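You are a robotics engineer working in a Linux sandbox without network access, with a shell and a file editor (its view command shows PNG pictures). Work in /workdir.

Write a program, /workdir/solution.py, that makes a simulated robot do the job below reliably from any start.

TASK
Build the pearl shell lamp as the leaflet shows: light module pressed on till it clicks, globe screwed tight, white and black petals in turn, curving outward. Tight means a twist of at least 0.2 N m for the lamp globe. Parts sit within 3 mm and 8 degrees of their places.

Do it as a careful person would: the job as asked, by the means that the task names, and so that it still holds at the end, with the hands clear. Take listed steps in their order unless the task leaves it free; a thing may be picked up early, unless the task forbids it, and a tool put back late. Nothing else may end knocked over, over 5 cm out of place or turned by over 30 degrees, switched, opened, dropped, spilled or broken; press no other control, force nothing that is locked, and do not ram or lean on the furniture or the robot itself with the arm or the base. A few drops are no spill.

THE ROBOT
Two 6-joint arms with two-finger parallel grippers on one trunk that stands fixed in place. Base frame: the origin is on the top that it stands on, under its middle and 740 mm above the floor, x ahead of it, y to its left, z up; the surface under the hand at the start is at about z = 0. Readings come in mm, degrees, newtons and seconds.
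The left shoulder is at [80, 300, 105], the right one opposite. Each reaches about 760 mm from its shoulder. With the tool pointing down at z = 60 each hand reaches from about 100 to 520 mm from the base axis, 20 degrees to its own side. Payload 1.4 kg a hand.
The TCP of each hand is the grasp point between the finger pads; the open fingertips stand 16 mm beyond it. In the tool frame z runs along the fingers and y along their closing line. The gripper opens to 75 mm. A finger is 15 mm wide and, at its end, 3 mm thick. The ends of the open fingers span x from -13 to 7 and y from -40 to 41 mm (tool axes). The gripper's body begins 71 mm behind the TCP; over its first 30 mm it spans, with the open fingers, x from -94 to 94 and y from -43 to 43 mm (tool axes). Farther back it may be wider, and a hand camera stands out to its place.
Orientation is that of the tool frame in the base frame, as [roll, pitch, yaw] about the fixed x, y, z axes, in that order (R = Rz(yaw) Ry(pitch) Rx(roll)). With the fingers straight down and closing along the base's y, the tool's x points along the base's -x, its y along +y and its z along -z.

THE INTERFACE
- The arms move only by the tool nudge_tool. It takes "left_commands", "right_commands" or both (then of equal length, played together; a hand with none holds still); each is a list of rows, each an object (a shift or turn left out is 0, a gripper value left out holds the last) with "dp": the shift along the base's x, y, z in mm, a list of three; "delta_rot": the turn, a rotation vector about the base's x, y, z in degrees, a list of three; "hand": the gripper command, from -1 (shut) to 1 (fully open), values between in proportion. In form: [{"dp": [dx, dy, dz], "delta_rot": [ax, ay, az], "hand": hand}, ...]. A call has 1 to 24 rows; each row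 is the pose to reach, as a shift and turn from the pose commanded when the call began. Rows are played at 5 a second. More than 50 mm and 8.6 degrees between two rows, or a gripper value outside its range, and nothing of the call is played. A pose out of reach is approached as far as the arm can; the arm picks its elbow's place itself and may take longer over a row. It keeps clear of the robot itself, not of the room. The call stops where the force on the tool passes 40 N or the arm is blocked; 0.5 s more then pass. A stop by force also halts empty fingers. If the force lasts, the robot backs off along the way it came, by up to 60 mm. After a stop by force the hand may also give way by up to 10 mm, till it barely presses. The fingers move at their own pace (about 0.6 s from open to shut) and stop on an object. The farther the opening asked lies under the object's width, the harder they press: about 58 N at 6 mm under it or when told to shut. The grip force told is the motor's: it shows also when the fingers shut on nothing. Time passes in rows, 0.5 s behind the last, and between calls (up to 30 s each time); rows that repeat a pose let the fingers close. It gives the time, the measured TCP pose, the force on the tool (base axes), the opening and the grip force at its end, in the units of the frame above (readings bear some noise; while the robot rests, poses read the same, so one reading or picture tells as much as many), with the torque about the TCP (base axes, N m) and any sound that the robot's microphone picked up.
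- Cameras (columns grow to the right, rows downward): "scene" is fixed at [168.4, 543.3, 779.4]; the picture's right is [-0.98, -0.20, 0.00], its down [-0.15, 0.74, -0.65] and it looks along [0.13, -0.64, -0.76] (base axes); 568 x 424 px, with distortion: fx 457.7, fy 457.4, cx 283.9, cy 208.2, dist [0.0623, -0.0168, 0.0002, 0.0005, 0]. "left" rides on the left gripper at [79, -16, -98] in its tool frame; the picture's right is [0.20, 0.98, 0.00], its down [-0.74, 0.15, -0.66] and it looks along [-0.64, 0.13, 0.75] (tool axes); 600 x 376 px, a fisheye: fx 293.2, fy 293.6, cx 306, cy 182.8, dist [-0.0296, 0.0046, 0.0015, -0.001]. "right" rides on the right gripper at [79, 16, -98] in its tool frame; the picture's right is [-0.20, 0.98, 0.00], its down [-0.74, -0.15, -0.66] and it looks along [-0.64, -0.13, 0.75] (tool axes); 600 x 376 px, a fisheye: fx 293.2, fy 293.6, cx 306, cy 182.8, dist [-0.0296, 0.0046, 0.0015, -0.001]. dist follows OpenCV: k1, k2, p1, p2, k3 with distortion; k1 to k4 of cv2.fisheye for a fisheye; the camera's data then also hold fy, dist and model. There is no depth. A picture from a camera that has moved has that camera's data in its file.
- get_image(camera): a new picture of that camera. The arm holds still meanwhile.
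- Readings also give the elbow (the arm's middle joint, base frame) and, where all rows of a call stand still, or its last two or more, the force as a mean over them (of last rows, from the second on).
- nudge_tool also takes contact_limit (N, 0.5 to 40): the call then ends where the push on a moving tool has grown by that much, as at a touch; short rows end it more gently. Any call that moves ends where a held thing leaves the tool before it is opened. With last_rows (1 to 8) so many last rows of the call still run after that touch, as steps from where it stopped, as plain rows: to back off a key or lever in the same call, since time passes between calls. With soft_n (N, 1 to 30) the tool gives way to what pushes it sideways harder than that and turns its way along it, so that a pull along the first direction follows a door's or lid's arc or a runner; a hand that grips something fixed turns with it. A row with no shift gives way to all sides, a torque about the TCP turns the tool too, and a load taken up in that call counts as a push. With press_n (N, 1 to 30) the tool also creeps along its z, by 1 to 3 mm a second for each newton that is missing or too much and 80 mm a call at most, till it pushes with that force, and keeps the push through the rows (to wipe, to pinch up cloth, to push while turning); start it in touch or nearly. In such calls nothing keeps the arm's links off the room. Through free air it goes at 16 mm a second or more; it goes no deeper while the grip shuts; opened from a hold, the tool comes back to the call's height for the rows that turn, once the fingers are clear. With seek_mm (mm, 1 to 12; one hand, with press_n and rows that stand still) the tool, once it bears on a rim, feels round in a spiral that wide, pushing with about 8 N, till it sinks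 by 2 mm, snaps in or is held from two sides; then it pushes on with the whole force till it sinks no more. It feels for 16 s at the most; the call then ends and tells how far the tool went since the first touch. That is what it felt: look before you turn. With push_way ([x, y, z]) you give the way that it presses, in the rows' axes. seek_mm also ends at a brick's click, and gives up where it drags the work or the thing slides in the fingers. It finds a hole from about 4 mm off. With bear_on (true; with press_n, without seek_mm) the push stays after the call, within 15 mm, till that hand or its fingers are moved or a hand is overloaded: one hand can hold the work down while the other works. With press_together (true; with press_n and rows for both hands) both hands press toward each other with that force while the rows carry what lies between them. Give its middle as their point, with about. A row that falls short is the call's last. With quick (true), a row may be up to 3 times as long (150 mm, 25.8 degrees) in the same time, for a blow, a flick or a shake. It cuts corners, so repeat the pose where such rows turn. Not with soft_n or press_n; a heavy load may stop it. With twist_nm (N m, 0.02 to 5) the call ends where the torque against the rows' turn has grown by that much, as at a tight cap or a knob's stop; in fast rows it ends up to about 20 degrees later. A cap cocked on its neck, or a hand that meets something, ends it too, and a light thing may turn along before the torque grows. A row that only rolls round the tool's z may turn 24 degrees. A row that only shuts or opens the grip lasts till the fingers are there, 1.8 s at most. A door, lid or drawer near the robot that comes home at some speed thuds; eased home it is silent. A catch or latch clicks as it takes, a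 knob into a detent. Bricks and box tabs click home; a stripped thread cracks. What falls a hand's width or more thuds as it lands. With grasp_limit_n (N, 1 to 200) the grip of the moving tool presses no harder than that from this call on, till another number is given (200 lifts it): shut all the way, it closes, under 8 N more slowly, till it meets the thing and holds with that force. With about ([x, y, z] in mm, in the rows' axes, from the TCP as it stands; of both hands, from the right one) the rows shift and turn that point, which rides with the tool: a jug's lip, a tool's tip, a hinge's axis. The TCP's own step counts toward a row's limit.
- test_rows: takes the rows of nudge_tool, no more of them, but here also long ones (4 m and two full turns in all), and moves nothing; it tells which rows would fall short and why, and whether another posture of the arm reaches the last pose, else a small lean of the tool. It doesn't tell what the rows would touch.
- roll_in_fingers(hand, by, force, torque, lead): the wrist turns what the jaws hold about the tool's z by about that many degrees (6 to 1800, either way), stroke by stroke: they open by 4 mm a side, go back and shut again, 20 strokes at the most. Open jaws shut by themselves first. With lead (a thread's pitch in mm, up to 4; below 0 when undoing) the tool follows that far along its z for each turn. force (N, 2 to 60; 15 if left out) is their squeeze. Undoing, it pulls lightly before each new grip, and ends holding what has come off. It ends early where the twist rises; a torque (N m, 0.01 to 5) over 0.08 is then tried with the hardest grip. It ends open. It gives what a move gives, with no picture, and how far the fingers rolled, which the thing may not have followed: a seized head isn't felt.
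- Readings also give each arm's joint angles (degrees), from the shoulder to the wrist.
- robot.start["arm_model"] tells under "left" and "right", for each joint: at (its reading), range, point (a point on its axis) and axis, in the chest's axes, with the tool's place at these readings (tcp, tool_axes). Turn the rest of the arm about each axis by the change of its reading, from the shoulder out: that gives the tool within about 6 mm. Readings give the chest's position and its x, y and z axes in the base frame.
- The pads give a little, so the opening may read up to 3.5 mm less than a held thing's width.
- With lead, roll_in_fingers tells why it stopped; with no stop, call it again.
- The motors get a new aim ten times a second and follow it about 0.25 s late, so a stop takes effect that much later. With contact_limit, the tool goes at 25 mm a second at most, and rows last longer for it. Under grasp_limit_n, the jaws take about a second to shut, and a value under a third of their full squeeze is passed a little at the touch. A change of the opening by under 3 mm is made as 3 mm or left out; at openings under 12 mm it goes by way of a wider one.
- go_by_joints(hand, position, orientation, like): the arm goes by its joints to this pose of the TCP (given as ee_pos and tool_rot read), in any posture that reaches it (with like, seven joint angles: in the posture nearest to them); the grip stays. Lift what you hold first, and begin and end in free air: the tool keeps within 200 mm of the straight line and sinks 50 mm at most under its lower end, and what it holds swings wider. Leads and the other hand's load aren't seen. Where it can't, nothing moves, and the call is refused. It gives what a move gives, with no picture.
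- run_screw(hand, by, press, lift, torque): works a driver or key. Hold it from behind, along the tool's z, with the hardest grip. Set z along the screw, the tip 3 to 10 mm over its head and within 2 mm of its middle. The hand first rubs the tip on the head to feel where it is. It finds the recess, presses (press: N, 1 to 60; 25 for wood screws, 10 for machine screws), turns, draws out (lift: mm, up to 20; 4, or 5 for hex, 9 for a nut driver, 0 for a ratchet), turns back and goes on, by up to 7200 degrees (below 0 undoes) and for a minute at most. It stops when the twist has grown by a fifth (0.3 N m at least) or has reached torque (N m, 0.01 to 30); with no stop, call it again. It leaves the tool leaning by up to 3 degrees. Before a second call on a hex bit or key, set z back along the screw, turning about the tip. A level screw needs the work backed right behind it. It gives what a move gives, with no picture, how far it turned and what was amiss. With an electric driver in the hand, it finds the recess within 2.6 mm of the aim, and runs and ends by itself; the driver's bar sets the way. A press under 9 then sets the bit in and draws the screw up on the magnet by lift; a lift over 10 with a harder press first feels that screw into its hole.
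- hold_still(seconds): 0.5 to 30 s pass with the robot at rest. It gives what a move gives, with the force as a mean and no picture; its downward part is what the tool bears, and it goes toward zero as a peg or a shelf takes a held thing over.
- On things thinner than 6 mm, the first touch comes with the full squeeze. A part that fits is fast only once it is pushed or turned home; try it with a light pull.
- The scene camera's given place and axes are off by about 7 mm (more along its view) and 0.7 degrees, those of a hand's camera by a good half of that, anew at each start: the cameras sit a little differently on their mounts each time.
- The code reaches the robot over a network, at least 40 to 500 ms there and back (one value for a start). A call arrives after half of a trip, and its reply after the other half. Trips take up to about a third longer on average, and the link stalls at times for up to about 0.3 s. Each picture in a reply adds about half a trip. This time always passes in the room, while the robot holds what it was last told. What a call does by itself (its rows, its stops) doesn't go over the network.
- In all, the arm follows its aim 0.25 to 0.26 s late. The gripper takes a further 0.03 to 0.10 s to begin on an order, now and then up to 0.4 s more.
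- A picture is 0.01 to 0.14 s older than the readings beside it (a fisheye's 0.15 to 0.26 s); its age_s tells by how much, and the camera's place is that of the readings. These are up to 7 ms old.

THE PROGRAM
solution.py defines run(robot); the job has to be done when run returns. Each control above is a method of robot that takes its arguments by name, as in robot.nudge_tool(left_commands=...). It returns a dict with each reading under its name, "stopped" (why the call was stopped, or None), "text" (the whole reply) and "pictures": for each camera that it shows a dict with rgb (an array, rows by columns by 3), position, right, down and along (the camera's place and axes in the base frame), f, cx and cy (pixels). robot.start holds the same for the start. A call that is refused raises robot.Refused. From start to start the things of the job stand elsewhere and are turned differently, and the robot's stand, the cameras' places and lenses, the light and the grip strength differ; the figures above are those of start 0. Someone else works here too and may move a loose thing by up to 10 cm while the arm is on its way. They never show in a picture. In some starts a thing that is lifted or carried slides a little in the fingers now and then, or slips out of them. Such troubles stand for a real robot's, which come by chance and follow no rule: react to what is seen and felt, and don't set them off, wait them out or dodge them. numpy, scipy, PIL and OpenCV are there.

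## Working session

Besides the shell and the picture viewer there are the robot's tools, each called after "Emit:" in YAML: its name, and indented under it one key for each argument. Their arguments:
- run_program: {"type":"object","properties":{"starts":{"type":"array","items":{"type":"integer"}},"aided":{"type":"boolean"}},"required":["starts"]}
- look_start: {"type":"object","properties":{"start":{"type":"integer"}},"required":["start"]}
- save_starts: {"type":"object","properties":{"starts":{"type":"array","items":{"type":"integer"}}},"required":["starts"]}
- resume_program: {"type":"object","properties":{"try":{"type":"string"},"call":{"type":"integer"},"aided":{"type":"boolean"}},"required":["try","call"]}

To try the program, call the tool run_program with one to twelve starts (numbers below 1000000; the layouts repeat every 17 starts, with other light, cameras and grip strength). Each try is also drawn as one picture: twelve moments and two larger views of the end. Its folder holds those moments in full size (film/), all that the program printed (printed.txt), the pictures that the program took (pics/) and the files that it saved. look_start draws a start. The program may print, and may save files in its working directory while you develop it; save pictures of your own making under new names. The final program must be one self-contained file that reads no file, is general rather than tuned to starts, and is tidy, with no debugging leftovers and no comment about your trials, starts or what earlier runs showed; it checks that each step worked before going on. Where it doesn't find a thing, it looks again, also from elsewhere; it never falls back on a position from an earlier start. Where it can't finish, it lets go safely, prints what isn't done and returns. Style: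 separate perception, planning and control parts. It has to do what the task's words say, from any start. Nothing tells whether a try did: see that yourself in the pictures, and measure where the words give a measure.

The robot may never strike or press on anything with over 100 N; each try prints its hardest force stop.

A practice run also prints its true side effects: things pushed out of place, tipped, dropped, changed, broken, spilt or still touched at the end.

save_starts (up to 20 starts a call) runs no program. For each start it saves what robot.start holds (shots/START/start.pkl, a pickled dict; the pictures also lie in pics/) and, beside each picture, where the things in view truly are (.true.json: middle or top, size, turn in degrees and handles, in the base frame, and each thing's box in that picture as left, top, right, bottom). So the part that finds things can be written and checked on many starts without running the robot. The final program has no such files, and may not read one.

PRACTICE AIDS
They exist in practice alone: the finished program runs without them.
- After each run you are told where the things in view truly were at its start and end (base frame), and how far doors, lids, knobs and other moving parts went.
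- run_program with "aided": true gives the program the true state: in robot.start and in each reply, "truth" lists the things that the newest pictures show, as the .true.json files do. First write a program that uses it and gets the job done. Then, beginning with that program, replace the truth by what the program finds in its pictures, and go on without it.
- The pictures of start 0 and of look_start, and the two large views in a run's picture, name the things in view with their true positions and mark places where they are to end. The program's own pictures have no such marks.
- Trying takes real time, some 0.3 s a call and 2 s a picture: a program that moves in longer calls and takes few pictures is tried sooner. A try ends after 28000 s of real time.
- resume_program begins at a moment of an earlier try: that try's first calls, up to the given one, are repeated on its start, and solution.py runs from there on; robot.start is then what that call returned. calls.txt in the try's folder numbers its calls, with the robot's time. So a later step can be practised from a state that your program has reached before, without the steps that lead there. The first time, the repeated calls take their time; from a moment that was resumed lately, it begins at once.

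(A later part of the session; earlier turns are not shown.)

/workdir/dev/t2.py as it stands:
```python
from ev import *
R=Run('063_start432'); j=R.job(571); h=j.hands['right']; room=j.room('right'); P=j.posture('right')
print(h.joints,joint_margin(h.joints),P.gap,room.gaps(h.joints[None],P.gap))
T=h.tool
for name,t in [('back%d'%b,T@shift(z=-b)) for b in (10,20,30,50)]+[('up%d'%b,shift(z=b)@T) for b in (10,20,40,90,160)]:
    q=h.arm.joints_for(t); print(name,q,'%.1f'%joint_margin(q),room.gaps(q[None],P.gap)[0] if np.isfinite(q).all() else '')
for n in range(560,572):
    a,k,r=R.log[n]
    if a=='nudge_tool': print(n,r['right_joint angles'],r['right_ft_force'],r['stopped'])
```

```bash
cd /workdir; cat src/40_control.py
```

```text
# ======================================================================================
# CONTROL: moving a hand, and the skills built on that
# ======================================================================================

ROWS_PER_CALL, ROW_SHIFT, ROW_TURN = 24, 40.0, 7.4
FRICTION = np.array([0.04, 0.14, 0.03, 0.38, 0.38, 0.38])  # how far each joint trails its aim
STIFFNESS = np.array([350.0, 350, 350, 18, 14, 12])  # of the joints, in N m per radian
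HARDEST_GRIP = 200
CAUGHT = 5.0  # the depth at which a round part can no longer miss its seat
PROBE = 11.0  # how far outside its slot a petal first touches the base
TWIST = 0.3  # in N m beyond the twist of the free thread


class Trouble(Exception):
    """A step has not gone as planned."""


class Stopped(Trouble):
    """A move has ended early."""


class Hand:
    """One arm with its gripper and its camera. Tool poses are true ones; joint angles are readings."""

    def __init__(self, robot, arm, heard):
        self.robot, self.arm, self.side = robot, arm, arm.side
        self.read(robot.start)
        self.aim, self.bias, self.opening, self.heard = self.joints, np.zeros(6), OPEN, heard

    def read(self, reply):
        self.joints = inverse_kinematics(self.arm.sign, read_pose(reply, self.side))
        self.gap = reply[self.side + "_finger_gap"]
        self.twist = reply[self.side + "_moment"][2]

    @property
    def tool(self):
        return self.arm.tool(self.joints)

    def poses(self, joints):
        return link_poses(self.arm.sign, joints)[-1]

    def play(self, rows, **options):
        """Runs through rows of joint angles, with more rows between those that lie far apart."""
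        if not np.isfinite(rows).all():
            raise Trouble(f"the {self.side} arm is too short for a move")
        filled, rows = [], list(np.clip(rows, JOINT_MIN + 0.5, JOINT_MAX - 0.5))
        for start, end in zip([self.aim, *rows], rows):
            poses = self.poses(np.linspace(start, end, 9))
            steps = difference(poses[1:], poses[:-1])
            count = 8 * max(norm(steps[:, :3], axis=1).max() / ROW_SHIFT, norm(steps[:, 3:], axis=1).max() / ROW_TURN)
            filled += list(np.linspace(start, end, int(count) + 2)[1:])
        for chunk in np.array_split(np.array(filled), -(-len(filled) // ROWS_PER_CALL)):
            commands = [{"dp": step[:3].tolist(), "delta_rot": step[3:].tolist(), "hand": 2 * self.opening / OPEN - 1}
                        for step in difference(self.poses(chunk), self.poses(self.aim))]
            try:
                reply = self.robot.nudge_tool(**{self.side + "_commands": commands}, **options)
            except self.robot.Refused as refusal:
                raise Trouble(f"a move of the {self.side} arm was refused: {refusal}") from refusal
            self.read(reply)
            self.heard += re.findall("snap|pop|thud|crack", str(reply.get("heard")))
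            short = re.search(r"out of reach[^\n;]*", reply["text"])
            if reply["stopped"] or short:
                self.aim = self.joints
                raise Stopped(f"the {self.side} arm stopped: {reply['stopped'] or short.group()}")
            self.aim = chunk[-1]

    def levers(self, joints, point):
        """For each joint, how it moves a point of the tool, in metres per radian."""
        tools = self.arm.tool(joints + np.r_[np.zeros((1, 6)), 0.01 * np.eye(6)])
        points = apply(tools, [apply(inv(tools[0]), point)])[:, 0]
        return (points[1:] - points[0]) / 1000 / np.radians(0.01)

    def deflection(self, joints, point, force):
        """How far the joints have to be aimed beyond their places to push on a point of the tool with a force."""
        return np.degrees(self.levers(joints, point) @ force / STIFFNESS)

    def give(self, point):
        """By how many millimetres a newton lifts this point of the tool."""
        return 1000 * np.sum(self.levers(self.joints, point)[:, 2] ** 2 / STIFFNESS)

    def glide(self, tool, pace=15.0, hold=3, push=None):
        """Goes straight to a tool pose; push is a point and the force to put on it there."""
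        goal = self.arm.joints_for(tool)
        if not joint_margin(goal) > -1:
            raise Trouble(f"the {self.side} arm can't reach its goal")
        start, end = self.poses([self.joints, goal])
        step = difference(end, start)
        count = int(max(norm(step[:3]) / pace, norm(step[3:]) / min(pace, 6))) + 1
        shares = np.minimum(np.arange(1, count + hold + 1) / count, 1)
        rows = inverse_kinematics(self.arm.sign, stepped(start, shares[:, None] * step))
        lead = FRICTION * np.clip((goal - self.joints) / 0.1, -1, 1)
        self.play(rows + lead + self.bias + (self.deflection(goal, *push) if push else 0))

    def settle(self, tool, tries=3):
        """Comes to rest in free air at a pose, and learns how far the arm sags there."""
        for _ in range(tries):
            self.glide(tool)
            if norm(difference(tool, self.tool) * [1, 1, 0.6, 1.5, 1.5, 1]) < 1.3:
                break
            self.bias = self.bias + 0.4 * (self.arm.joints_for(tool) - self.joints)

    def rest(self, rows, **options):
        with suppress(Stopped):
            self.play([self.aim] * rows, **options)

    def open(self, gap):
        self.opening = float(min(gap, OPEN))
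        self.rest(3)

    def shut(self, force):
        """Shuts the fingers and waits till they rest."""
        self.opening = 0.0
        for rows in (5, 2, 2, 2):
            before = self.gap
            self.rest(rows, grasp_limit_n=force)
            if abs(self.gap - before) < 0.3:
                break

    def fingers_in(self, view):
        return [(finger, inv(view.pose) @ self.tool) for finger in finger_shapes(self.gap)]

    def picture(self):
        return View(self.arm, self.robot.get_image(camera=self.side)["pictures"][self.side], self.gap)

    def look(self):
        view = self.picture()
        view.mask_fingers()
        view.even_light()
        return view


def insert(hand, load, mouth, entry):
    """Sets a held part into its seat; mouth is its pose as it begins to enter. Tells how deep it went."""
    grasp = inv(load.pose)

    def place():
        return (inv(mouth) @ hand.tool @ load.pose)[:3, 3]

    def go(goal, force, share=1.0, pace=2.0):
        pose = entry.pose(mouth, goal, share)
        hand.glide(pose @ grasp, pace, push=(pose[:3, 3], mouth[:3, :3] @ force))

    hand.settle(entry.pose(mouth, entry.landing + 7 * UP) @ grasp)
    go(entry.landing, np.zeros(3))
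    way, pull = entry.way, 0.0
    for step in range(10):
        before = place()
        if before[2] < -CAUGHT or way * before[0] > 7 or pull > 3 and before[2] < 2 - CAUGHT:
            break
        go(before + [1.5 * way * (step > 0), 0, -1.5], np.array([way * pull, 0, -1.5]))
        if step > 0 and way * (place() - before)[0] < 1:
            pull = min(pull + 1.2, 4.8)
    go(place() - 3 * UP, -UP, 0)
    stalls = 0
    while place()[2] > 0.7 - entry.depth and stalls < 1 + (place()[2] < -CAUGHT):
        before = place()
        go(before * [1, 1, 0] + max(before[2] - 5, -entry.depth - 1) * UP, -(1 + 2 * stalls) * UP, 0)
        stalls += place()[2] > before[2] - 1
    return -place()[2]


class Watch:
    """One hand's camera following the petal that the other holds. Places are in the frame of the slot's mouth."""

    def __init__(self, world, watcher, holder, mouth):
        self.world, self.watcher, self.holder, self.mouth = world, watcher, holder, mouth
        load = world.loads[holder.side]
        self.held = replace(load, doubt=load.doubt + covariance([4, 4, 4, 1.5, 1.5, 1.5], inv(load.pose)))
        self.camera = None

    def aim(self, view, lamp):
        """Notes where the camera is, by the lamp's pose in its picture."""
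        self.camera = self.world.base.pose @ inv(lamp) @ view.pose

    def look(self, pressed=False, view=None):
        """The place of the petal's foot. A pressing arm bends unseen by its readings, so that look isn't kept."""
        held, holder, world = self.held, self.holder, self.world
        if pressed:
            held = replace(held, doubt=held.doubt + covariance([0.8, 0.8, 1.8, 0.5, 0.5, 0.3], np.eye(4)))
        else:
            held.doubt = held.doubt + covariance([0.5, 0.5, 0.5, 0.3, 0.3, 0.3], shift(z=30))
        others = [(thing.shape, thing.pose) for thing in [world.base] + world.fitted]
        others += [(finger, holder.tool) for finger in finger_shapes(holder.gap)]
        others = [(shape, inv(self.camera) @ pose) for shape, pose in others]
        seen = held.follow(view or self.watcher.look(), inv(holder.tool) @ self.camera, others)
        if not (held.fills(holder.gap) and (seen or pressed)):
            raise Trouble(f"the {held.kind} can't be seen over its slot")
        return (inv(self.mouth) @ holder.tool @ held.pose)[:3, 3]

    def lift(self, height):
        """Draws the petal straight up till its foot is so high, going by the arm's readings."""
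        foot = inv(self.mouth) @ self.holder.tool @ self.held.pose
        self.holder.glide(shift(z=np.clip(height - foot[2, 3], 5, 45)) @ self.holder.tool, pace=5)

    def touched(self, miss):
        """Takes in that the foot was seen so much too low when it touched the base's top."""
        held = self.held
        up = np.r_[(self.holder.tool @ held.pose)[2, :3], 0, 0, 0]
        gain = held.doubt @ up / (up @ held.doubt @ up + 1.5 ** 2)
        held.pose, self.mouth = held.pose @ screw(gain * miss), shift(z=(up @ gain - 1) * miss) @ self.mouth


def plant(hand, watch, entry):
    """Feels a held petal into its slot, with a look after each move. Tells how deep it went.

    The tab's lowest corner first touches the base's top, which shows how far off it is seen. It is then set down
    till it sinks into the slot, hops along that to its end, and is pushed home upright.
    """
    mirror, give = np.array([entry.way, 1, 1]), hand.give(watch.mouth[:3, 3])
    top = -apply(entry.pose(np.eye(4), np.zeros(3)), oblong(-7.5, 7.5, -2, 2, 0))[:, 2].min()

    def tool(place, share):
        return entry.pose(watch.mouth, mirror * place, share) @ inv(watch.held.pose)

    def hover(place):
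        for _ in range(2):
            hand.settle(tool(place, 1), tries=1)
            if norm(mirror * watch.look() - place) < 2.5:
                break

    def push(place, share, force):
        hand.glide(tool(place - force * give * UP, share), 2.5)
        return mirror * watch.look(pressed=True)

    x, y, _ = mirror * entry.landing
    hover([x, PROBE, top + 4])
    for low in (top - 3.5, top - 7.5, top - 11.5):
        place = push([x, PROBE, low], 1, 2)
        if place[2] > low + 1:
            break
    hand.glide(shift(z=6) @ hand.tool, 4, hold=0)
    watch.touched(np.clip(0.9 * (top - place[2]), -4, 4))
    aims = y + np.linspace(-3, 3, 31)
    chances = np.exp(-((aims - y) / 2.1) ** 2)
    for back in (0, 0, 1.5, 0, 2.5):
        aim = aims[chances.argmax()]
        hover([x - back, aim + 0.5, top + 4])
        place = push([x - back, aim, top - 3.5], 1, 2)
        if place[2] < top - 1.6:
            break
        chances *= np.prod([1 - 0.7 * np.exp(-((aims - tried) / 0.7) ** 2) for tried in (aim, place[1])], 0)
    else:
        return 0.0
    place, lift = push(place + [1, -0.5, -2], SIDE_LEAN, 1.5), -0.3 - 0.6 * give
    for _ in range(6):
        if place[2] < -3.2 or place[0] > 3 or place[2] > 1.2 and place[0] > 0 or lift > 1.5:
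            break
        hop = place + [np.clip(4 - place[0], 2.5, 4.5), 0, 0]
        hand.glide(tool(hop + lift * UP, SIDE_LEAN), 6, hold=1)
        before, place = place, push(hop - 1.5 * UP, SIDE_LEAN, 1.5)
        lift += 0.8 * (place[0] < before[0] + 1.2)
    stalls = 0
    for _ in range(7):
        goal = np.maximum(place * [0.6, 0.6, 1] + [2 * (place[2] > -5), 0, -5], -entry.depth - 1)
        before, place = place, push(goal, 0, 2 + 2 * stalls)
        stalls += place[2] > before[2] - 0.7
        if place[2] > -1.5 or place[2] < 2.5 - entry.depth or stalls > (place[2] < -5):
            break
    return -place[2]


def press(hand, tool):
    """Presses down with the fingertips, harder and harder, till something clicks."""
    tip, earlier = apply(tool, -FINGERTIP[:3, 3]), len(hand.heard)
    hand.shut(HARDEST_GRIP)
    hand.settle(shift(z=6) @ tool)
    hand.glide(tool, pace=2)
    for force in range(8, 50, 5):
        hand.glide(shift(z=-0.4 * force) @ tool, push=(tip, -force * UP))
        if "snap" in hand.heard[earlier:]:
            break
    hand.glide(shift(z=10) @ tool, pace=8)


def drag(hand, start, end):
    """Presses lightly on what lies under the fingertips at one tool pose and slides it toward another.

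    Gives how far the fingertips went.
    """
    pressed = shift(z=-0.5 - 3 * hand.give(apply(start, -FINGERTIP[:3, 3])))
    hand.shut(HARDEST_GRIP)
    hand.settle(shift(z=6) @ start)
    hand.glide(pressed @ start, pace=3)
    before = hand.tool
    hand.glide(pressed @ end, pace=3)
    way = difference(hand.tool, before)[:3] * [1, 1, 0]
    hand.glide(shift(z=12) @ hand.tool, pace=4, hold=0)
    return way


def turn_stroke(hand, stroke, force, split=1):
    """Grips at the first of these tool poses, turns through them, lets go and comes back.

    Gives the share of the stroke that was turned, and whether the twist rose; split slows it by so many times.
    """
    rows = hand.arm.joints_for(shift(z=np.linspace(0, -len(stroke) / 10, len(stroke))) @ stroke) + hand.bias
    hand.glide(stroke[0])
    hand.shut(force)
    held = abs(hand.gap - ROUND_PARTS["globe"][0]) < 5
    try:
        if held:
            slowed = [np.linspace(start, end, split + 1)[1:] for start, end in zip(rows, rows[1:])]
            hand.play(np.concatenate(slowed), twist_nm=TWIST)
        resisted = held and -hand.twist > TWIST + 0.1
    except Stopped:
        resisted = True
    reached = norm(rows - hand.joints, axis=1).argmin()
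    hand.open(OPEN)
    hand.play(rows[reached::-1])
    if not held:
        raise Trouble("the globe is not between the fingers")
    return reached / (len(rows) - 1), resisted
```

```bash
cd /workdir; sed -n 1,330p src/35_routes.py
```

```text
# ---- grasps and routes ----

APPROACH = 65.0  # how far before a grasp the hand stops to look
HOVER = 14.0  # how far above its seat's mouth a part is held for the last look
STANDOFF = 22.0  # the same for a petal, at which the other hand looks
PAD = shift(1, 0, -8)  # from the middle of the pads to the tool
PINCH_SLOPE = 25.0
SIDE_LEAN = np.array([0.35, 0.87, 0])  # the share of its lean that a petal keeps while it hops along its slot
PETAL_ON_END = shift(0, 50, 4) @ turn("x", 50)  # how a petal is set down by a hand that pinches its blade
PETAL_HOLDS = [  # where a petal can be taken edge to edge, its width there, and how much that is disliked
    (shift(z=7), 15.0, 0), (shift(0, 8, 62) @ turn("x", -21), 41.5, 4)]
ROUND_PARTS = {  # the width, the opening to take it with, and the heights at which the pads may hold it
    "battery": (27.0, 46, (33.0, 9.0)), "module": (35.5, 54, (15.0, 7.0)), "globe": (56.5, OPEN, (47.0, 31.0))}
FINGERTIP = shift(0, 0, -16)
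MODULE_TOP = 87.0
SOCKET_HOLD, GLOBE_HOLD = 57.0, 93.0  # the heights at which the base and the globe are turned
GLOBE_LOOSE, GLOBE_TIGHT = 53.0, 44.0  # the height of the globe's foot before and after it is screwed down
STROKE_STEP, STROKE_MOST = 6.0, 144.0
LAY_COST, HARD_PICK = 12.0, 7.5
SEATS = {  # the height of each round part's foot where it begins to enter and where it is let go, and its lean
    "battery": (SOCKET_TOP, BASE_TOP, 12.0), "module": (80.0, SOCKET_TOP, -10.0), "globe": (86.0, 58.0, -6.0)}


@dataclass(eq=False)
class Grasp:
    """The tool's pose in a part's frame, the fingers' gap before and after, and how much it is disliked.

    Where the squeeze turns the part square with the pads, squared is the tool's pose after that.
    """

    tool: np.ndarray
    opening: float
    width: float
    cost: float = 0.0
    squared: np.ndarray = None


@dataclass(eq=False)
class Step:
    """One action with a part: pick, pass (to the other hand), lay (down) or fit (into the lamp).

    A part that is laid down is let go at its pose and comes to rest at its seat.
    """

    action: str
    side: str
    grasp: Grasp
    pose: np.ndarray
    cost: float
    seat: np.ndarray = None

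    @property
    def tool(self):
        return self.pose @ self.grasp.tool


@lru_cache(maxsize=None)
def round_grasps(kind):
    """Grasps across the diameter, from the top (tilt 0) round to the bottom."""
    width, opening, heights = ROUND_PARTS[kind]
    return [Grasp(shift(z=height) @ turn("x", 180) @ turn("y", tilt) @ PAD, opening, width,
                  min(abs(wrapped(tilt, 180 if kind != "globe" else 90)), 45) / 30)
            for height in heights for tilt in range(-180, 180, 15)]


@lru_cache(maxsize=None)
def edge_grasps():
    """Grasps across a petal's tab, or else its blade, from either face, leaning along it and, if need be, askew."""
    grasps = []
    for (place, width, worse), face, flip, lean, (depth, low), (roll, askew), (room, tight) in itertools.product(
            PETAL_HOLDS, (1, -1), (0, 180), range(-45, 61, 15), ((6.5, 0), (4, 0.4), (2.2, 1.5), (1.2, 3)),
            ((0, 0), (12, 0), (-12, 0), (0, 20), (0, -20), (24, 0), (-24, 0)), ((19, 0), (10, 0.7))):
        if worse and (askew or abs(roll) > 12) or not worse and depth < 2:
            continue
        square = turn("z", -90 * face) @ turn("y", 90) @ turn("z", 180) @ turn("y", lean) @ turn("z", flip)
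        square = square @ shift(z=depth - 16)
        cost = worse + abs(lean) / 60 + low + (roll / 12) ** 2 + abs(askew) / 10 + tight + flip / 300
        grasps.append(Grasp(place @ turn("z", roll) @ turn("y", askew) @ square, width + room, width, cost,
                            place @ square))
    return grasps


@lru_cache(maxsize=None)
def pinch_grasps():
    """Grasps on both faces of a petal's blade, from its tip and swung to either side."""
    along = shift(0, 12.4, 72) @ turn("x", 180 - PINCH_SLOPE)
    return [Grasp(along @ turn("y", swing) @ turn("z", flip) @ PAD, 36, 3.8, (swing / 40) ** 2)
            for swing in range(-75, 76, 15) for flip in (0, 180)]


def part_turns(kind):
    """The turns about its own axis that leave a part looking the same."""
    return turn("z", np.zeros(1) if is_petal(kind) else np.arange(0.0, 360, 15))


def slot_pose(base, slot):
    """The pose of a petal in a slot, its hollow side outward."""
    return base @ turn("z", 60.0 * slot - 90) @ shift(0, SLOT_RING, BASE_TOP - TAB_DEPTH)


@dataclass
class Entry:
    """How a part finds its seat: it leans, and lands short of the mouth on its lowest edge.

    It then goes one way along x till it sinks in, is set upright and is lowered to its full depth.
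    """

    lean: np.ndarray
    landing: np.ndarray
    way: float
    depth: float

    def pose(self, mouth, place, share=1.0):
        return mouth @ shift(*place) @ screw(np.r_[0, 0, 0, share * self.lean])


def entry_for(kind, grasp):
    """The way leads away from the wrist. A peg leans into it, a cap leans back."""
    way = -1.0 if apply(grasp.tool, inv(WRIST_TO_TOOL)[:3, 3])[0] > 0 else 1.0
    if is_petal(kind):
        return Entry(np.array([20, 15 * way, 0]), np.array([-3.7 * way, 0.8, 0]), way, TAB_DEPTH)
    mouth, rest, lean = SEATS[kind]
    return Entry(np.array([0, lean * way, 0]), np.array([-2.5 * way, 0, 0]), way, mouth - rest)


def best_steps(action, side, grasps, poses, costs):
    """For each grasp, the step with its cheapest pose; costs has a row for each pose."""
    return [Step(action, side, grasp, poses[column.argmin()], column.min() + grasp.cost)
            for grasp, column in zip(grasps, costs.reshape(len(poses), -1).T) if column.min() < np.inf]


def tools_for(poses, grasps):
    return (poses[:, None] @ np.array([grasp.tool for grasp in grasps])).reshape(-1, 4, 4)


def pick_steps(room, kind, pose, grasps=None, action="pick"):
    """The ways in which one hand can take a part that lies at this pose, or lay it there."""
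    if grasps is None:
        grasps = edge_grasps() if is_petal(kind) else round_grasps(kind)
    poses = pose @ part_turns(kind)
    tools, openings = tools_for(poses, grasps), np.tile([grasp.opening for grasp in grasps], len(poses))
    costs = np.full(len(tools), np.inf)
    down = (tools[:, 2, 2] < -0.3) & (abs(tools[:, 2, 1]) < 0.6)
    costs[down] = room.costs([(station[down], openings[down]) for station in (
        tools, tools @ shift(z=-12), tools @ shift(z=-30), tools @ shift(z=-APPROACH), shift(z=45) @ tools)])
    return best_steps(action, room.side, grasps, poses, costs + 1.5 * (1 + tools[:, 2, 2]) + abs(tools[:, 2, 1]))


def fit_steps(room, kind, seat, grasps=None):
    """The ways in which one hand can set a part into its seat and leave it there."""
    if grasps is None:
        grasps = pinch_grasps() if is_petal(kind) else round_grasps(kind)
    poses = seat @ part_turns(kind)
    tools = tools_for(poses, grasps)
    widths = np.tile([round(grasp.width) for grasp in grasps], len(poses))
    loose = np.minimum(widths + 20, OPEN)
    entries = [entry_for(kind, grasp) for grasp in grasps]

    def entering(height, share=1.0, along=1.0):
        places = [entry.pose(shift(z=entry.depth + height), along * entry.landing, share) for entry in entries]
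        return (poses[:, None] @ np.array(places) @ np.array([grasp.tool for grasp in grasps])).reshape(-1, 4, 4)

    stations = [(shift(z=2) @ tools, loose), (tools @ shift(z=-25), loose), (tools @ shift(z=-50), loose),
                (entering(0), widths)]
    if is_petal(kind):
        stations += [(entering(12), widths), (entering(STANDOFF, 0.5), widths), (entering(0, SIDE_LEAN, -1), widths)]
        costs = 3 * (1 + tools[:, 2, 2])
    else:
        stations += [(entering(HOVER + 10), widths)]
        blind = ((entering(0) @ room.arm.mount)[:, 2, 3] < 110) | (angle_between(tools[:, :3, 2], -UP) > 55)
        views = np.array([angle_between((grasp.tool @ room.arm.mount)[:3, 3] - 40 * UP, UP) for grasp in grasps])
        unclear = 3 * (kind == "globe") * (views < 22) + 9 * (kind == "module") * (views > 71)
        costs = 3 * (1 + tools[:, 2, 2]) + 9 * blind + np.tile(unclear, len(poses))
    return best_steps("fit", room.side, grasps, poses, costs + room.costs(stations, -1.0))


def hands_apart(side, grasp, other_grasp):
    """The gap between two hands on one part, while the second comes and the first leaves."""
    gaps = []
    for back, other_back in ((0, 0), (0, 25), (0, APPROACH), (25, 0), (APPROACH, 0)):
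        giver = placed(grasp.tool @ shift(z=-back), hand_balls(side, round(min(grasp.width + 16, OPEN))))
        taker = hand_balls(other_side(side), round(other_grasp.opening))
        gaps.append(gap_between(placed(other_grasp.tool @ shift(z=-other_back), taker), giver))
    return min(gaps)


class Planner:
    """Chooses the next step that brings a part nearer to one of its seats."""

    def __init__(self, world, kind, seats):
        self.world, self.kind, self.seats = world, kind, seats
        self.rooms = {side: Room(world, side, world.things) for side in SIDES}
        self.fits = {side: sorted((step for seat, extra in seats for step in self.priced(side, seat, extra)),
                                  key=lambda step: step.cost) for side in SIDES}

    def priced(self, side, seat, extra, grasps=None):
        steps = fit_steps(self.rooms[side], self.kind, seat, grasps)
        for step in steps:
            step.cost += extra
        return steps

    def from_table(self, pose, rooms=None, may_lay=True):
        """The best way to pick up a part; its cost includes all that has to follow."""
        picks = [step for room in (rooms or self.rooms).values() for step in pick_steps(room, self.kind, pose)]
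        ranked = []
        for pick in picks:
            direct = [fit.cost for fit in self.fits[pick.side] if fit.grasp is pick.grasp]
            passed = [fit.cost + 4 for fit in self.fits[other_side(pick.side)][:1]]
            ranked.append((pick.cost + min(direct + passed + [20]), len(ranked), pick))
        best = None
        for hope, _, pick in sorted(ranked)[:40 if may_lay else 3]:
            if best is not None and hope > best.cost - 0.7:
                break
            onward = self.from_hand(pick.side, pick.grasp, pick.pose if may_lay else None, quick=True)
            if onward is not None and (best is None or pick.cost + onward.cost < best.cost):
                best = Step("pick", pick.side, pick.grasp, pick.pose, pick.cost + onward.cost)
        return best

    def from_hand(self, side, grasp, lay_like=None, quick=False):
        """The best next step for a part in a hand; it may be laid down if a resting pose is given."""
        steps = []
        if not is_petal(self.kind) or grasp.width < 10:
            steps += [step for seat, extra in self.seats for step in self.priced(side, seat, extra, [grasp])]
        if not any(step.cost < 8 for step in steps):
            steps += self.passes(side, grasp, [(fit.cost, fit.grasp) for fit in self.fits[other_side(side)][:12]])
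        if not any(step.cost < 20 for step in steps):
            if grasp.width < 10:
                steps += self.passes_back(side, grasp)
            elif lay_like is not None and any(self.fits.values()):
                steps += [Step("lay", side, grasp, None, 20)] if quick else self.lay_steps(side, grasp, lay_like)
        return min(steps, key=lambda step: step.cost, default=None)

    def passes_back(self, side, grasp):
        """The hand-over after which the other hand holds a pinched petal by its tab again."""
        return self.passes(side, grasp, [(16 + hold.cost, hold) for hold in edge_grasps() if hold.cost < 0.7])

    def passes(self, side, grasp, wishes):
        """The best hand-over to one of these grasps of the other hand, each given with its cost."""
        options = []
        for cost, wish in wishes:
            for spin in turn("z", np.zeros(1) if is_petal(self.kind) else np.array([90.0, 270.0])):
                taking = Grasp(spin @ wish.tool, wish.opening, wish.width)
                gap = hands_apart(side, grasp, taking)
                if gap > 5:
                    options.append((cost + 2 + 10 / gap, len(options), taking))
        best = None
        for cost, _, taking in sorted(options)[:6]:
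            if best is None or cost < best.cost - 2:
                pose, strain = self.meeting(side, grasp, taking)
                if pose is not None and (best is None or cost + strain < best.cost):
                    best = Step("pass", other_side(side), taking, pose, cost + strain)
        return [best] if best else []

    def meeting(self, side, grasp, taking):
        """A pose of the part in the air at which both hands can hold it, and how strained that is."""
        random, count = np.random.default_rng(0), 2500
        sign, other = SIDES[side], other_side(side)
        tools = (turn("z", -sign * random.uniform(0, 130, count)) @ turn("y", random.uniform(85, 180, count))
                 @ turn("z", random.uniform(0, 360, count)))
        poses = tools @ inv(grasp.tool)
        poses[:, :3, 3] = random.uniform([200, -130, 120], [400, 130, 280], (count, 3))
        stations = {hand: [poses @ hold.tool @ shift(z=-back) for back in (0, APPROACH + 10)]
                    for hand, hold in ((side, grasp), (other, taking))}
        joints = {hand: [self.world.arms[hand].joints_for(tools) for tools in stations[hand]] for hand in stations}
        margin = np.min([joint_margin(q) for hand in joints for q in joints[hand]], 0)
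        gaze = sum(np.maximum((stations[hand][0] @ self.world.arms[hand].mount)[:, 2, :3] @ [0, -0.45, 1] + 0.7, 0)
                   for hand in stations)
        wary = sum(self.rooms[hand].wariness(joints[hand][0]) for hand in joints)
        hope = 20 / np.maximum(margin - 4, 0.1) + gaze + wary + poses[:, 2, 3] / 300
        for index in np.argsort(hope)[:25]:
            if margin[index] < 8:
                continue
            bodies, clear = [], True
            for hand, hold in ((side, grasp), (other, taking)):
                ends = np.array([q[index] for q in joints[hand]])
                load = placed(inv(hold.tool), part_balls(self.kind))
                clear = clear and self.rooms[hand].clearance(ends, hold.opening, load).min() > 25
                bodies.append(arm_balls(self.world.arms[hand], Posture(ends[0], hold.opening)))
            if clear and all(gap_between(np.r_[upper, lower + BERTH], np.concatenate(other)) > 5
                             for (upper, lower, _), other in (bodies, bodies[::-1])):
                return poses[index], hope[index]
        return None, np.inf

    def lay_steps(self, side, grasp, like):
        """The free places at which to lay a part so that it can be taken on from there."""
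        options = []
        for lay in itertools.islice(lay_places(self.rooms[side], self.kind, grasp, like), 40):
            things = self.world.things + [Thing(self.kind, lay.seat)]
            onward = self.from_table(lay.seat, {hand: Room(self.world, hand, things) for hand in SIDES}, False)
            if onward is not None:
                options.append(replace(lay, cost=8 + lay.cost + onward.cost))
            if len(options) >= 4:
                break
        return options


def lay_places(room, kind, grasp, like=None):
    """Steps that lay a held part on a free place: right way up or as it lay before, and in the middle, if it can be."""
    random, count, shape = np.random.default_rng(1), 400, SHAPES[kind]
    rests = resting_poses(kind)
    if grasp.width < 10:
        rests = PETAL_ON_END @ turn("y", np.array([0.0, 30, -30]))
    elif like is not None and is_petal(kind):
        rests = [min(rests, key=lambda rest: abs(rest[2, 1] - like[2, 1]))]
    choices = np.arange(count) % len(rests)
    rests = np.array(rests)[choices]
    fingers = placed(rests @ grasp.tool, hand_balls(room.side, round(grasp.opening)))
    drops = np.clip((fingers[..., 3] - fingers[..., 2]).max(1) + 1, 0, 10)
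    places = random.uniform([130, -290, 0], [430, 290, 0], (count, 3))
    poses = shift(*places.T) @ turn("z", random.uniform(0, 360, count)) @ rests
    space = room.cloud.query(apply(poses, shape.points[::3]).reshape(-1, 3))[0].reshape(count, -1).min(1)
    space = np.minimum(space, gap_between(placed(poses, part_balls(kind)), BODY_BALLS))
    for index in np.lexsort((abs(places[:, 1]) + abs(places[:, 0] - 250) / 2, choices)):
        if space[index] > 30:
            for step in pick_steps(room, kind, shift(z=drops[index]) @ poses[index], [grasp], "lay"):
                yield replace(step, seat=shift(z=-drops[index]) @ step.pose)


def petal_matches(world, kind, slots, things):
    """Pairs the loose petals of one colour with slots; gives the total cost and the pairs, easiest petal first."""
    petals, rooms = world.loose(kind), [Room(world, side, things) for side in SIDES]
    picks = np.array([[least_cost(pick_steps(room, kind, petal.pose)) for room in rooms] for petal in petals])
    fits = np.array([[least_cost(fit_steps(room, kind, slot_pose(world.base.pose, slot))) for room in rooms]
                     for slot in slots])
    costs = (picks[:, None, :, None] + fits[None, :, None, :] + LAY_COST * np.eye(2)).min((2, 3))
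    pairs = sorted(zip(*linear_sum_assignment(costs)), key=lambda pair: picks[pair[0]].min())
    return sum(costs[pair] for pair in pairs), [(petals[petal], slots[slot]) for petal, slot in pairs]
```

```bash
cd /workdir; sed -n 330,545p src/35_routes.py
```

```text
def least_cost(steps):
    return min((step.cost for step in steps), default=40.0)


def white_slots(world):
    """The three alternate slots for the white petals that leave the easiest job."""
    def cost(first):
        whites = [Thing("white petal", slot_pose(world.base.pose, slot)) for slot in range(first, 6, 2)]
        return (petal_matches(world, "white petal", range(first, 6, 2), world.things)[0]
                + petal_matches(world, "black petal", range(1 - first, 6, 2), world.things + whites)[0])

    return list(range(min((0, 1), key=cost), 6, 2))


def top_tools(room, centre, tilts, gaps, back=APPROACH):
    """Tool poses all round a point on the lamp's axis, clockwise, for each tilt, and the cost of each."""
    tools = (centre @ turn("z", np.arange(0, -360, -STROKE_STEP)) @ turn("x", 180)
             @ turn("y", np.array(tilts, float)[:, None]))
    flat = tools.reshape(-1, 4, 4)
    return tools, room.costs([(flat @ gaps[0], gaps[1]), (flat @ shift(z=-back), gaps[1])]).reshape(len(tilts), -1)


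def press_step(world, sides, things, points):
    """The hand whose shut fingers best press down at these points among things, and its tool poses there, or None."""
    options, tilts = [], range(-40, 41, 10)
    for side in sides:
        room = Room(world, side, things)
        tools, costs = zip(*(top_tools(room, shift(*point + 5 * UP), tilts, (FINGERTIP, 0)) for point in points))
        costs = np.max(costs, 0) + np.abs(tilts)[:, None] / 10
        options.append((costs.min(), side, np.reshape(tools, (len(points), -1, 4, 4))[:, costs.argmin()]))
    cost, side, tools = min(options, key=lambda option: option[0])
    return (side, shift(z=-5) @ tools @ FINGERTIP) if cost < np.inf else None


def drag_step(world, petal):
    """If a petal is hard to take where it lies, the press_step that drags it by its belly to an easier place."""
    others = [thing for thing in world.things if thing is not petal]
    spine = apply(petal.pose, [(0, y, z) for z, _, y in PETAL_SECTIONS[3:10]])
    belly = spine[np.argmin(spine[:, 2] * petal.pose[2, 1])] + 1.7 * UP
    skin = apply(petal.pose, petal.shape.skin[::3])
    walls = np.concatenate([apply(thing.pose, thing.shape.skin) for thing in others])
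    walls = cKDTree(walls[walls[:, 2] > skin[:, 2].min() + 4, :2])

    def crowding(move):
        return np.maximum(6 - walls.query((skin + move)[:, :2])[0], 0).sum()

    def pick_cost(move, grasps=None):
        moved = Thing(petal.kind, shift(*move) @ petal.pose)
        return least_cost([step for side in SIDES for step in pick_steps(
            Room(world, side, others + [moved]), petal.kind, moved.pose, grasps)])

    now, plain = pick_cost(0 * UP), [grasp for grasp in edge_grasps() if grasp.cost < 2.5]
    if now < HARD_PICK:
        return None
    moves = apply(turn("z", np.arange(0, 360, 20)), [[35, 0, 0], [60, 0, 0]]).reshape(-1, 3)
    free = [move for move in moves if max(crowding(move * k / 5) for k in range(1, 6)) < crowding(0) + 10]
    costs = [max(pick_cost(share * move, plain) for share in (0.75, 1)) + norm(move) / 50 for move in free]
    better = [free[k] for k in np.argsort(costs) if costs[k] < now - 2]
    return next(filter(None, (press_step(world, SIDES, others, [belly, belly + move]) for move in better)), None)


def best_stroke(world, height, span):
    """The hand and the tool poses of the longest and most upright clockwise stroke round the lamp's axis."""
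    options = []
    for side in SIDES:
        room, tilts = Room(world, side, world.things), range(-60, 61, 15)
        tools, costs = top_tools(room, world.base.pose @ shift(z=height), tilts, (PAD, OPEN), 20)
        for tilt, ring, ring_costs in zip(tilts, tools @ PAD, costs):
            joints = room.arm.joints_for(ring)
            smooth = (ring_costs < 4.5) & (abs(joints - np.roll(joints, 1, 0)).max(1) < 4 * STROKE_STEP)
            for first in np.flatnonzero(smooth & (room.costs([(ring @ shift(z=-APPROACH), OPEN)]) < 15)):
                run = (first + np.arange(int(span / STROKE_STEP) + 1)) % len(ring)
                run = run[np.cumprod(smooth[run]) > 0]
                if len(run) > 3:
                    options.append((60 / len(run) + abs(tilt) / 10 + ring_costs[run].mean(), side, ring[run]))
    return min(options, key=lambda option: option[0])[1:] if options else None


def base_turn(world, angles, bearable):
    """By which of these angles to turn the base if one of its open slots costs the hands more than is bearable."""
    things = [world.base, Thing("globe", world.base.pose @ shift(z=GLOBE_TIGHT))] + world.all("rack")
    rooms = [Room(world, side, things) for side in SIDES]

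    @lru_cache(maxsize=None)
    def slot_cost(angle):
        seat = slot_pose(world.base.pose @ turn("z", angle), 0)
        return min(least_cost(fit_steps(room, "white petal", seat)) for room in rooms)

    def cost(angle):
        hardest = [max(slot_cost((60 * slot + angle + off) % 360) for slot in world.open_slots) for off in (-4, 0, 4)]
        return np.average(hardest, weights=(1, 3, 1)) + 3 * (angle != 0) + abs(angle) / 30

    return 0 if cost(0) < bearable else min(angles, key=cost)


def blocker_step(world, things):
    """The step that picks up a loose part which keeps the hands from one of these things, or None."""
    for thing, other in itertools.product(things, world.things):
        movable = other.seat is None and other.kind not in ("base", "rack") and other is not thing
        if movable and norm(other.middle - thing.middle) < 130:
            rest = [item for item in world.things if item is not other]
            if any(pick_steps(Room(world, side, rest), thing.kind, thing.pose) for side in SIDES):
                steps = [step for side in SIDES
                         for step in pick_steps(Room(world, side, world.things), other.kind, other.pose)]
                if steps:
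                    return other, min(steps, key=lambda step: step.cost)
    return None


def vantage(room, tool, posture, load=None):
    """The tool pose near this one from which the camera sees enough of the open slots."""
    world, arm = room.world, room.arm
    steps = np.array(list(itertools.product((0, -20, 20, -45, 45), (0, -25, 25), (0, 20, 45))), float)
    tools = shift(z=steps[:, 2]) @ tool @ shift(steps[:, 0], steps[:, 1])
    joints = arm.joints_for(tools)
    usable = np.flatnonzero(joint_margin(joints) > 3)
    if not len(usable):
        return tool
    room_left = np.minimum(*(room.clearance(q, posture.gap, posture.load)
                             for q in (joints[usable], (joints[usable] + joints[usable[0]]) / 2)))
    corners = np.concatenate([apply(slot_pose(world.base.pose, slot), oblong(-11, 11, -6, 6, TAB_DEPTH))
                              for slot in world.open_slots])
    held = [(finger, np.eye(4)) for finger in finger_shapes(posture.gap)]
    held += [(SHAPES[load.kind], load.pose)] if load else []

    def worth(index):
        camera = tools[index] @ arm.mount
        seen = sample(arm.camera.field, arm.camera.project(apply(inv(camera), corners))[None])[0] == 255
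        for shape, pose in [(s, tools[index] @ p) for s, p in held] + [(t.shape, t.pose) for t in world.fitted]:
            seen &= ~shape.hides((inv(pose) @ camera)[:3, 3], apply(inv(pose), corners))
        seen = seen.reshape(-1, 4).all(1) * (camera[2, 3] > 90)
        return np.interp(seen.sum(), (0, 2, 3, 4), (0, 2, 2.7, 3))

    usable = usable[room_left >= min(room_left[0], 10)]
    return tools[max(usable, key=lambda index: worth(index) - norm(steps[index]) / 45)]


def viewpoints(room, point, posture, count):
    """Joint angles, unlike each other, from which a hand's camera sees a point well."""
    random, tries = np.random.default_rng(2), 1500
    bearing = heading(point - [60, 300 * room.arm.sign, 0]) + random.uniform(-60, 60, tries)
    tools = (turn("z", bearing) @ turn("y", 180 - random.uniform(0, 70, tries))
             @ turn("z", random.uniform(-110, 110, tries)))
    distance = random.uniform(220, 380, tries)
    tools = shift(*point) @ tools @ shift(*(distance[:, None] * unit(np.array([0.5, 0, -1])) - [79, 0, -98]).T)
    joints = room.arm.joints_for(tools)
    usable = np.flatnonzero((joint_margin(joints) > 6) & (joints[:, 2] > 35))
    joints = joints[usable[np.argsort((distance + 200 * tools[:, 2, 2])[usable])]]
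    joints = joints[room.free(joints, 25, posture.gap, posture.load)][:60]
    chosen = list(joints[:1])
    while 0 < len(chosen) < min(count, len(joints)):
        chosen.append(joints[cdist(joints, chosen).min(1).argmax()])
    return chosen


def in_sight(eye, points, balls):
    """Which points no ball hides."""
    rays, offsets = points - eye, balls[:, :3] - eye
    along = unit(rays) @ offsets.T
    nearest = np.clip(along, 0, norm(rays, axis=1, keepdims=True))
    return (np.sum(offsets ** 2, 1) - 2 * nearest * along + nearest ** 2 > balls[:, 3] ** 2).all(1)


def watch_posts(room, kind, mouth, petal, holder):
    """Joint angles from which the free hand's camera sees a slot and the foot of a petal over it, with their worth.

    holder are the balls of the arm that holds the petal at this pose.
    """
    world, arm = room.world, room.arm
    random, tries, target = np.random.default_rng(3), 20000, mouth[:3, 3] + 15 * UP
    bearing = heading(target - [60, 300 * arm.sign, 0]) + random.uniform(-90, 90, tries)
    tools = (turn("z", bearing) @ turn("y", 180 - random.uniform(-10, 85, tries))
             @ turn("z", random.uniform(-115, 115, tries)))
    rays = unit(random.uniform([-0.55, -0.6, 1], [-0.35, 0.6, 1], (tries, 3))) * random.uniform(170, 360, (tries, 1))
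    tools = shift(*target) @ tools @ shift(*(-rays - arm.mount[:3, 3]).T)
    joints, eyes = arm.joints_for(tools), (tools @ arm.mount)[:, :3, 3]
    usable = np.flatnonzero((joint_margin(joints) > 6) & (abs(angle_between(eyes - target, UP) - 48) < 22))[:2500]
    usable = usable[room.free(joints[usable], 22, 0)]
    rim = apply(petal, [(way * half, y, z) for z, half, y in PETAL_SECTIONS[:7] for way in (1, -1)])
    slots = apply(world.base.pose @ turn("z", 60.0 * np.array(world.open_slots)), [[SLOT_RING, 0, BASE_TOP]])[:, 0]
    edge = apply(world.base.pose @ turn("z", np.arange(0, 360, 20.0)), [[80, 0, BASE_TOP]])[:, 0]
    points = np.r_[rim, apply(mouth, oblong(-9, 9, -3, 3, 0)), edge, slots]
    blade, tip = (placed(petal, part_balls(kind)[part_balls(kind)[:, 2] > z]) + [0, 0, 0, 4] for z in (10, 68))
    things = np.concatenate([placed(t.pose, part_balls(t.kind)) for t in world.fitted])
    blockers = np.r_[things + [0, 0, 0, 4], tip, holder]

    def worth(index):
        eye, tool = eyes[index], tools[index]
        seen = in_sight(eye, points, np.r_[blockers, placed(tool, hand_balls(arm.side, 0)[:-3])])
        seen &= sample(arm.camera.field, arm.camera.project(apply(inv(tool @ arm.mount), points))[None])[0] == 255
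        seen[14:] &= in_sight(eye, points[14:], blade)
        behind = rim + (rim - eye) * (BASE_TOP - rim[:, 2:]) / (rim - eye)[:, 2:] - world.base.pose[:3, 3]
        clear = np.where((norm(behind[:, :2], axis=1) < 78) | (kind == "black petal"), 1, 0.5)
        slot = (seen[14:18].all() + 0.15 * min(seen[36:].sum(), 3) + 0.1) * min(seen[18:36].mean() / 0.45, 1)
        _, facing, along = unit(eye - target) @ petal[:3, :3]
        return (np.mean(seen[:14] * clear) * slot * (1 - along ** 2) * min(0.2 + 2 * abs(facing), 1)
                * 200 / norm(eye - target))

    worths = np.array([worth(index) for index in usable]) / (1 + room.wariness(joints[usable]))
    best = np.argsort(-worths)
    return joints[usable[best]], unit(eyes[usable[best]] - target), worths[best]


def watch_pair(world, step, hover, low):
    """Two posts far apart, the better one last, from which to watch a petal go from hover by way of low to its seat."""
    kind, arm = world.loads[step.side].kind, world.arms[step.side]
    tools = np.array([low @ step.grasp.tool, hover @ step.grasp.tool, step.tool, step.tool @ shift(z=-50)])
    postures = Posture(arm.joints_for(tools), 20, placed(inv(step.grasp.tool), part_balls(kind)))
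    room = Room(world, other_side(step.side), world.things, postures)
    holder = np.concatenate(arm_balls(arm, Posture(postures.joints[0], 20)))
    joints, ways, worths = watch_posts(room, kind, step.pose @ shift(z=TAB_DEPTH), low, holder)
    if not len(joints):
        return []
    return [joints[np.argmax(worths * np.sin(np.radians(np.minimum(angle_between(ways, ways[0]), 60))))], joints[0]]
```

```bash
cd /workdir; grep -n "class Load" src/25_world.py; awk '/^class Load/,/^class World/' src/25_world.py | head -150; dev/py t2.py
```

```text
101:class Load:
class Load:
    """A part in a hand: the fingers' gap on it, its pose in the tool's frame, and that pose's covariance."""

    kind: str
    width: float
    pose: np.ndarray
    doubt: np.ndarray = field(default_factory=lambda: np.zeros((6, 6)))
    troubles: int = 0  # how many steps have failed with this hold
    astray: bool = False  # whether the other hand has looked for it in vain

    def fills(self, gap):
        return self.width - 3 < gap < self.width + 5

    def slack(self, size):
        """The covariance of a slide and a swing between the pads."""
        return covariance(size * np.array([1, 0.2, 1, 0.4, 1.5, 0.4]), inv(self.pose) @ shift(z=8))

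    def best_fit(self, view, camera, search, others, wobble):
        """The part as a picture from this pose in the tool's frame shows it, even if it has swung or slid.

        To its own hand's camera, the near end of the globe mirrors the gripper.
        """
        shape, fits = SHAPES[self.kind], []
        if self.kind == "globe" and not others:
            shape = Ends([shape], self.pose, 8)
        for swing, drop in ((0, 0), (10, 0), (-10, 0), (0, 6), (22, 0), (-22, 0), (38, 0), (-38, 0)):
            guess = inv(camera) @ shift(z=8 + drop) @ turn("y", swing) @ shift(z=-8) @ self.pose
            fits.append(sight(view, shape, guess, search, others, wobble))
            if fits[0].quality > 0.7:
                break
        best = max(fits, key=lambda fit: fit.quality)
        return best if best.quality > max(fits[0].quality + (0.35 if fits[0].good else 0.2), 0.6) else fits[0]

    def take_in(self, fit, camera, blur):
        miss = fit.offset - fit.weights @ unscrew(inv(camera @ fit.pose) @ self.pose)
        for size in (0.2, 1.5, 8):
            doubt = self.doubt + self.slack(size)
            spread = inv(fit.weights @ (doubt + blur) @ fit.weights.T + np.eye(6))
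            if miss @ spread @ miss < 20:
                break
        gain = doubt @ fit.weights.T @ spread
        self.pose, self.doubt = self.pose @ screw(gain @ miss), doubt - gain @ fit.weights @ doubt

    def refine(self, view, camera, others=(), wobble=(0.3, 0.1)):
        """Corrects the pose by a picture taken from this pose in the tool's frame; tells whether the part was seen."""
        search = self.doubt + self.slack(1.5) + covariance(np.repeat(wobble, 3), inv(self.pose) @ camera)
        fit = self.best_fit(view, camera, search, others, wobble)
        if fit.good:
            self.take_in(fit, camera, 0)
        return fit.good

    def follow(self, view, camera, others):
        """The same for a petal in a picture from the other hand, which tells little of its distance."""
        search, wobble = self.doubt + self.slack(0.7), (0.2, 0.05)
        fit = self.best_fit(view, camera, search, others, wobble)
        move = stray_tab(view, fit.pose, others)
        if move is not None:
            near = inv(inv(search) + np.eye(6) / 4)
            fit = sight(view, SHAPES[self.kind], shift(*move) @ fit.pose, near, others, wobble)
        seen = fit.seen * fit.match > 0.15
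        if seen:
            depth = 0.3 * np.r_[(inv(self.pose) @ camera)[:3, 3], 0, 0, 0]
            self.take_in(fit, camera, np.outer(depth, depth))
        return seen

    def swing_like(self, other):
        """Takes on another estimate's turn about the pads."""
        pads = np.array([0, 0, 8.0])
        self.pose = shift(*pads) @ make_pose(np.zeros(3), other.pose[:3, :3]) @ shift(*-apply(inv(self.pose), pads))


class Ends:
    """Shapes at a pose in the tool's frame, of which only the outline beyond some depth along the tool counts."""

    def __init__(self, shapes, pose, depth):
        self.shapes, self.pose, self.depth = shapes, pose, depth
        self.points = self.skin = shapes[0].points[4:]
        self.middle = np.zeros(3)

    def outline(self, eye):
        points, *rest = map(np.concatenate, zip(*(shape.outline(eye) for shape in self.shapes)))
        return [values[apply(self.pose, points)[:, 2] > self.depth] for values in (points, *rest)]


def slot_of(seat):
    return round(heading(seat[:2, 3]) / 60) % 6


def levelled(pose):
    return shift(*pose[:2, 3]) @ turn("z", heading(pose[:, 0]))


def nearest_turn(pose, like):
    """Of the six poses in which the base looks the same, the one nearest to another."""
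    return pose @ turn("z", 60 * round(wrapped(heading(like[:, 0]) - heading(pose[:, 0])) / 60))


def hexagon_pose(view):
    """The base's pose from its ring of slots in one picture, or None."""
    marks = view.on_plane(view.slots[0], BASE_TOP)
    marks = marks[in_work_area(marks)]
    ring = apply(turn("z", np.arange(6) * 60.0), [[SLOT_RING, 0, BASE_TOP]])[:, 0]
    best, fewest = None, 2
    for one, other in itertools.permutations(marks, 2):
        if abs(norm(other - one) - SLOT_RING) < 12:
            pose = shift(*(one + other) / 2) @ turn("z", heading(other - one) - 120) @ shift(*-(ring[0] + ring[1]) / 2)
            misses = norm(apply(pose, ring)[:, None] - marks, axis=2).min(1)
            count = np.sum(np.maximum(1 - (misses / 20) ** 2, 0))
            if count > fewest + 0.3:
                best, fewest = pose, count - 0.3
    return best


def blob_guesses(view, kind, chances, tumbled, floor):
    """For each patch of a thing's colour in a picture, the poses in which the thing might lie there on a floor."""
    material, height, least, most = BLOBS[kind]
    kin = {PEARL: [WHITE], WHITE: [BRASS, PEARL] if tumbled else [BRASS]}.get(material, [])
    mask = (cv2.blur(chances[..., [material, *kin]].sum(-1), (3, 3)) > 0.5) & (view.free > 0)
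    mask = (binary_fill_holes(mask) if material == WHITE else mask).astype(np.uint8)
    count, labels, boxes, _ = cv2.connectedComponentsWithStats(cv2.morphologyEx(mask, cv2.MORPH_OPEN, np.ones((3, 3))))
    eye = view.pose[:3, 3]
    for label in np.flatnonzero((boxes[:, 4] > 60) & (boxes[:, 4] < 40000) & (np.arange(count) > 0)):
        points = view.on_plane(view.camera.grid[labels == label], floor + height)
        areas = norm(points - eye, axis=1) ** 3 / (eye[2] - floor - height) / view.camera.focal.prod()
        centre = np.average(points, 0, areas)
        if not (least < areas.sum() < most and in_work_area(centre)) or norm(centre - eye) > 3 * eye[2]:
            continue
        if material == WHITE and chances[labels == label][:, WHITE].mean() < (0.03 if tumbled else 0.3):
            continue
        along = np.linalg.eigh(np.cov(points[:, :2].T, aweights=areas))[1][:, 1]
        frame = shift(*centre[:2], floor) @ turn("z", heading(along))
        low, high = np.percentile(apply(inv(frame), points)[:, 0], [0.5, 99.5])
        if kind == "rack":
            poses = [frame @ shift(x) for x in (low + 110, high - 110)]
        elif is_petal(kind):
            poses = [frame @ turn("z", a) @ shift(0, 56) @ rest for a in (90, -90) for rest in PETAL_RESTS]
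        elif kind == "module" and tumbled:
            away = unit((centre - eye) * [1, 1, 0])
            poses = [shift(*far * away) @ frame @ rest for far in (0, 7, 14) for rest in resting_poses(kind)[::2]]
        else:
            upright, lying, *upside_down = resting_poses(kind)
            rolled = [turn("z", a) @ shift(-5 * (kind == "globe")) @ lying for a in range(0, 360, 30)]
            rests = rolled + [upright, *upside_down] if tumbled else rolled if kind == "globe" else [upright]
            poses = list(frame @ np.array(rests))
        yield areas.sum() / norm(centre - eye), centre, poses


class World:
[ 44.8    3.2  170.63 -84.29   5.49 -25.74] 3.4934464236758345 23.8 [[ 6.43 30.    2.11 14.21 30.   30.   30.  ]]
back10 [ 41.9    4.64 170.95 -88.38   2.6  -23.4 ] -0.4 [ 6.38 30.    6.26 12.32 30.   30.   30.  ]
back20 [  38.99   31.19  165.09 -154.83   -0.2    22.22] -66.8 [ 6.34 30.    6.58 30.   30.   30.   30.  ]
back30 [ 36.07  26.17 136.44 114.07   2.16 146.07] -28.1 [ 6.29 30.    7.52 30.   30.   30.   30.  ]
back50 [ 30.29  25.44 135.74 111.65   7.93 149.93] -31.9 [ 6.2  30.   12.79 30.   30.   30.   30.  ]
up10 [ 44.8   -1.66 169.93 -78.73   5.49 -25.74] 3.5 [16.43 30.    2.49 17.29 30.   30.   30.  ]
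up20 [ 44.8   -6.17 169.03 -73.35   5.49 -25.74] 3.5 [26.43 30.   -2.22 21.07 30.   30.   30.  ]
up40 [ 44.8  -13.98 166.77 -63.29   5.49 -25.74] 3.5 [30.  30.   5.2 30.  30.  30.  30. ]
up90 [ 44.8  -26.85 159.06 -42.74   5.49 -25.74] 3.5 [30. 30. 30. 30. 30. 30. 30.]
up160 [ 44.8  -33.68 145.29 -22.14   5.49 -25.74] 3.5 [30. 30. 30. 30. 30. 30. 30.]
560 [50.1, -10.7, 0.0, 135.6, 29.9, 20.6, -66.1] [0.2, -1.4, 5.7] None
562 [51.6, -20.8, 0.0, 146.6, 17.6, 21.6, -68.0] [3.3, 1.0, 0.2] None
564 [43.7, -16.1, 0.0, 168.0, -42.4, 7.7, -42.0] [0.2, -1.2, 4.5] None
566 [43.9, -11.6, 0.0, 168.9, -51.8, 5.7, -39.4] [-0.9, -6.6, 6.2] None
568 [45.0, -11.7, 0.0, 169.4, -52.1, 6.3, -40.9] [-0.2, -9.9, 8.3] None
570 [44.5, 2.9, 0.0, 170.7, -83.8, 3.8, -25.5] [2.5, -21.7, 24.2] None
571 [44.8, 3.1, 0.0, 170.6, -84.1, 5.5, -25.9] [-5.5, -12.1, 21.1] None
```

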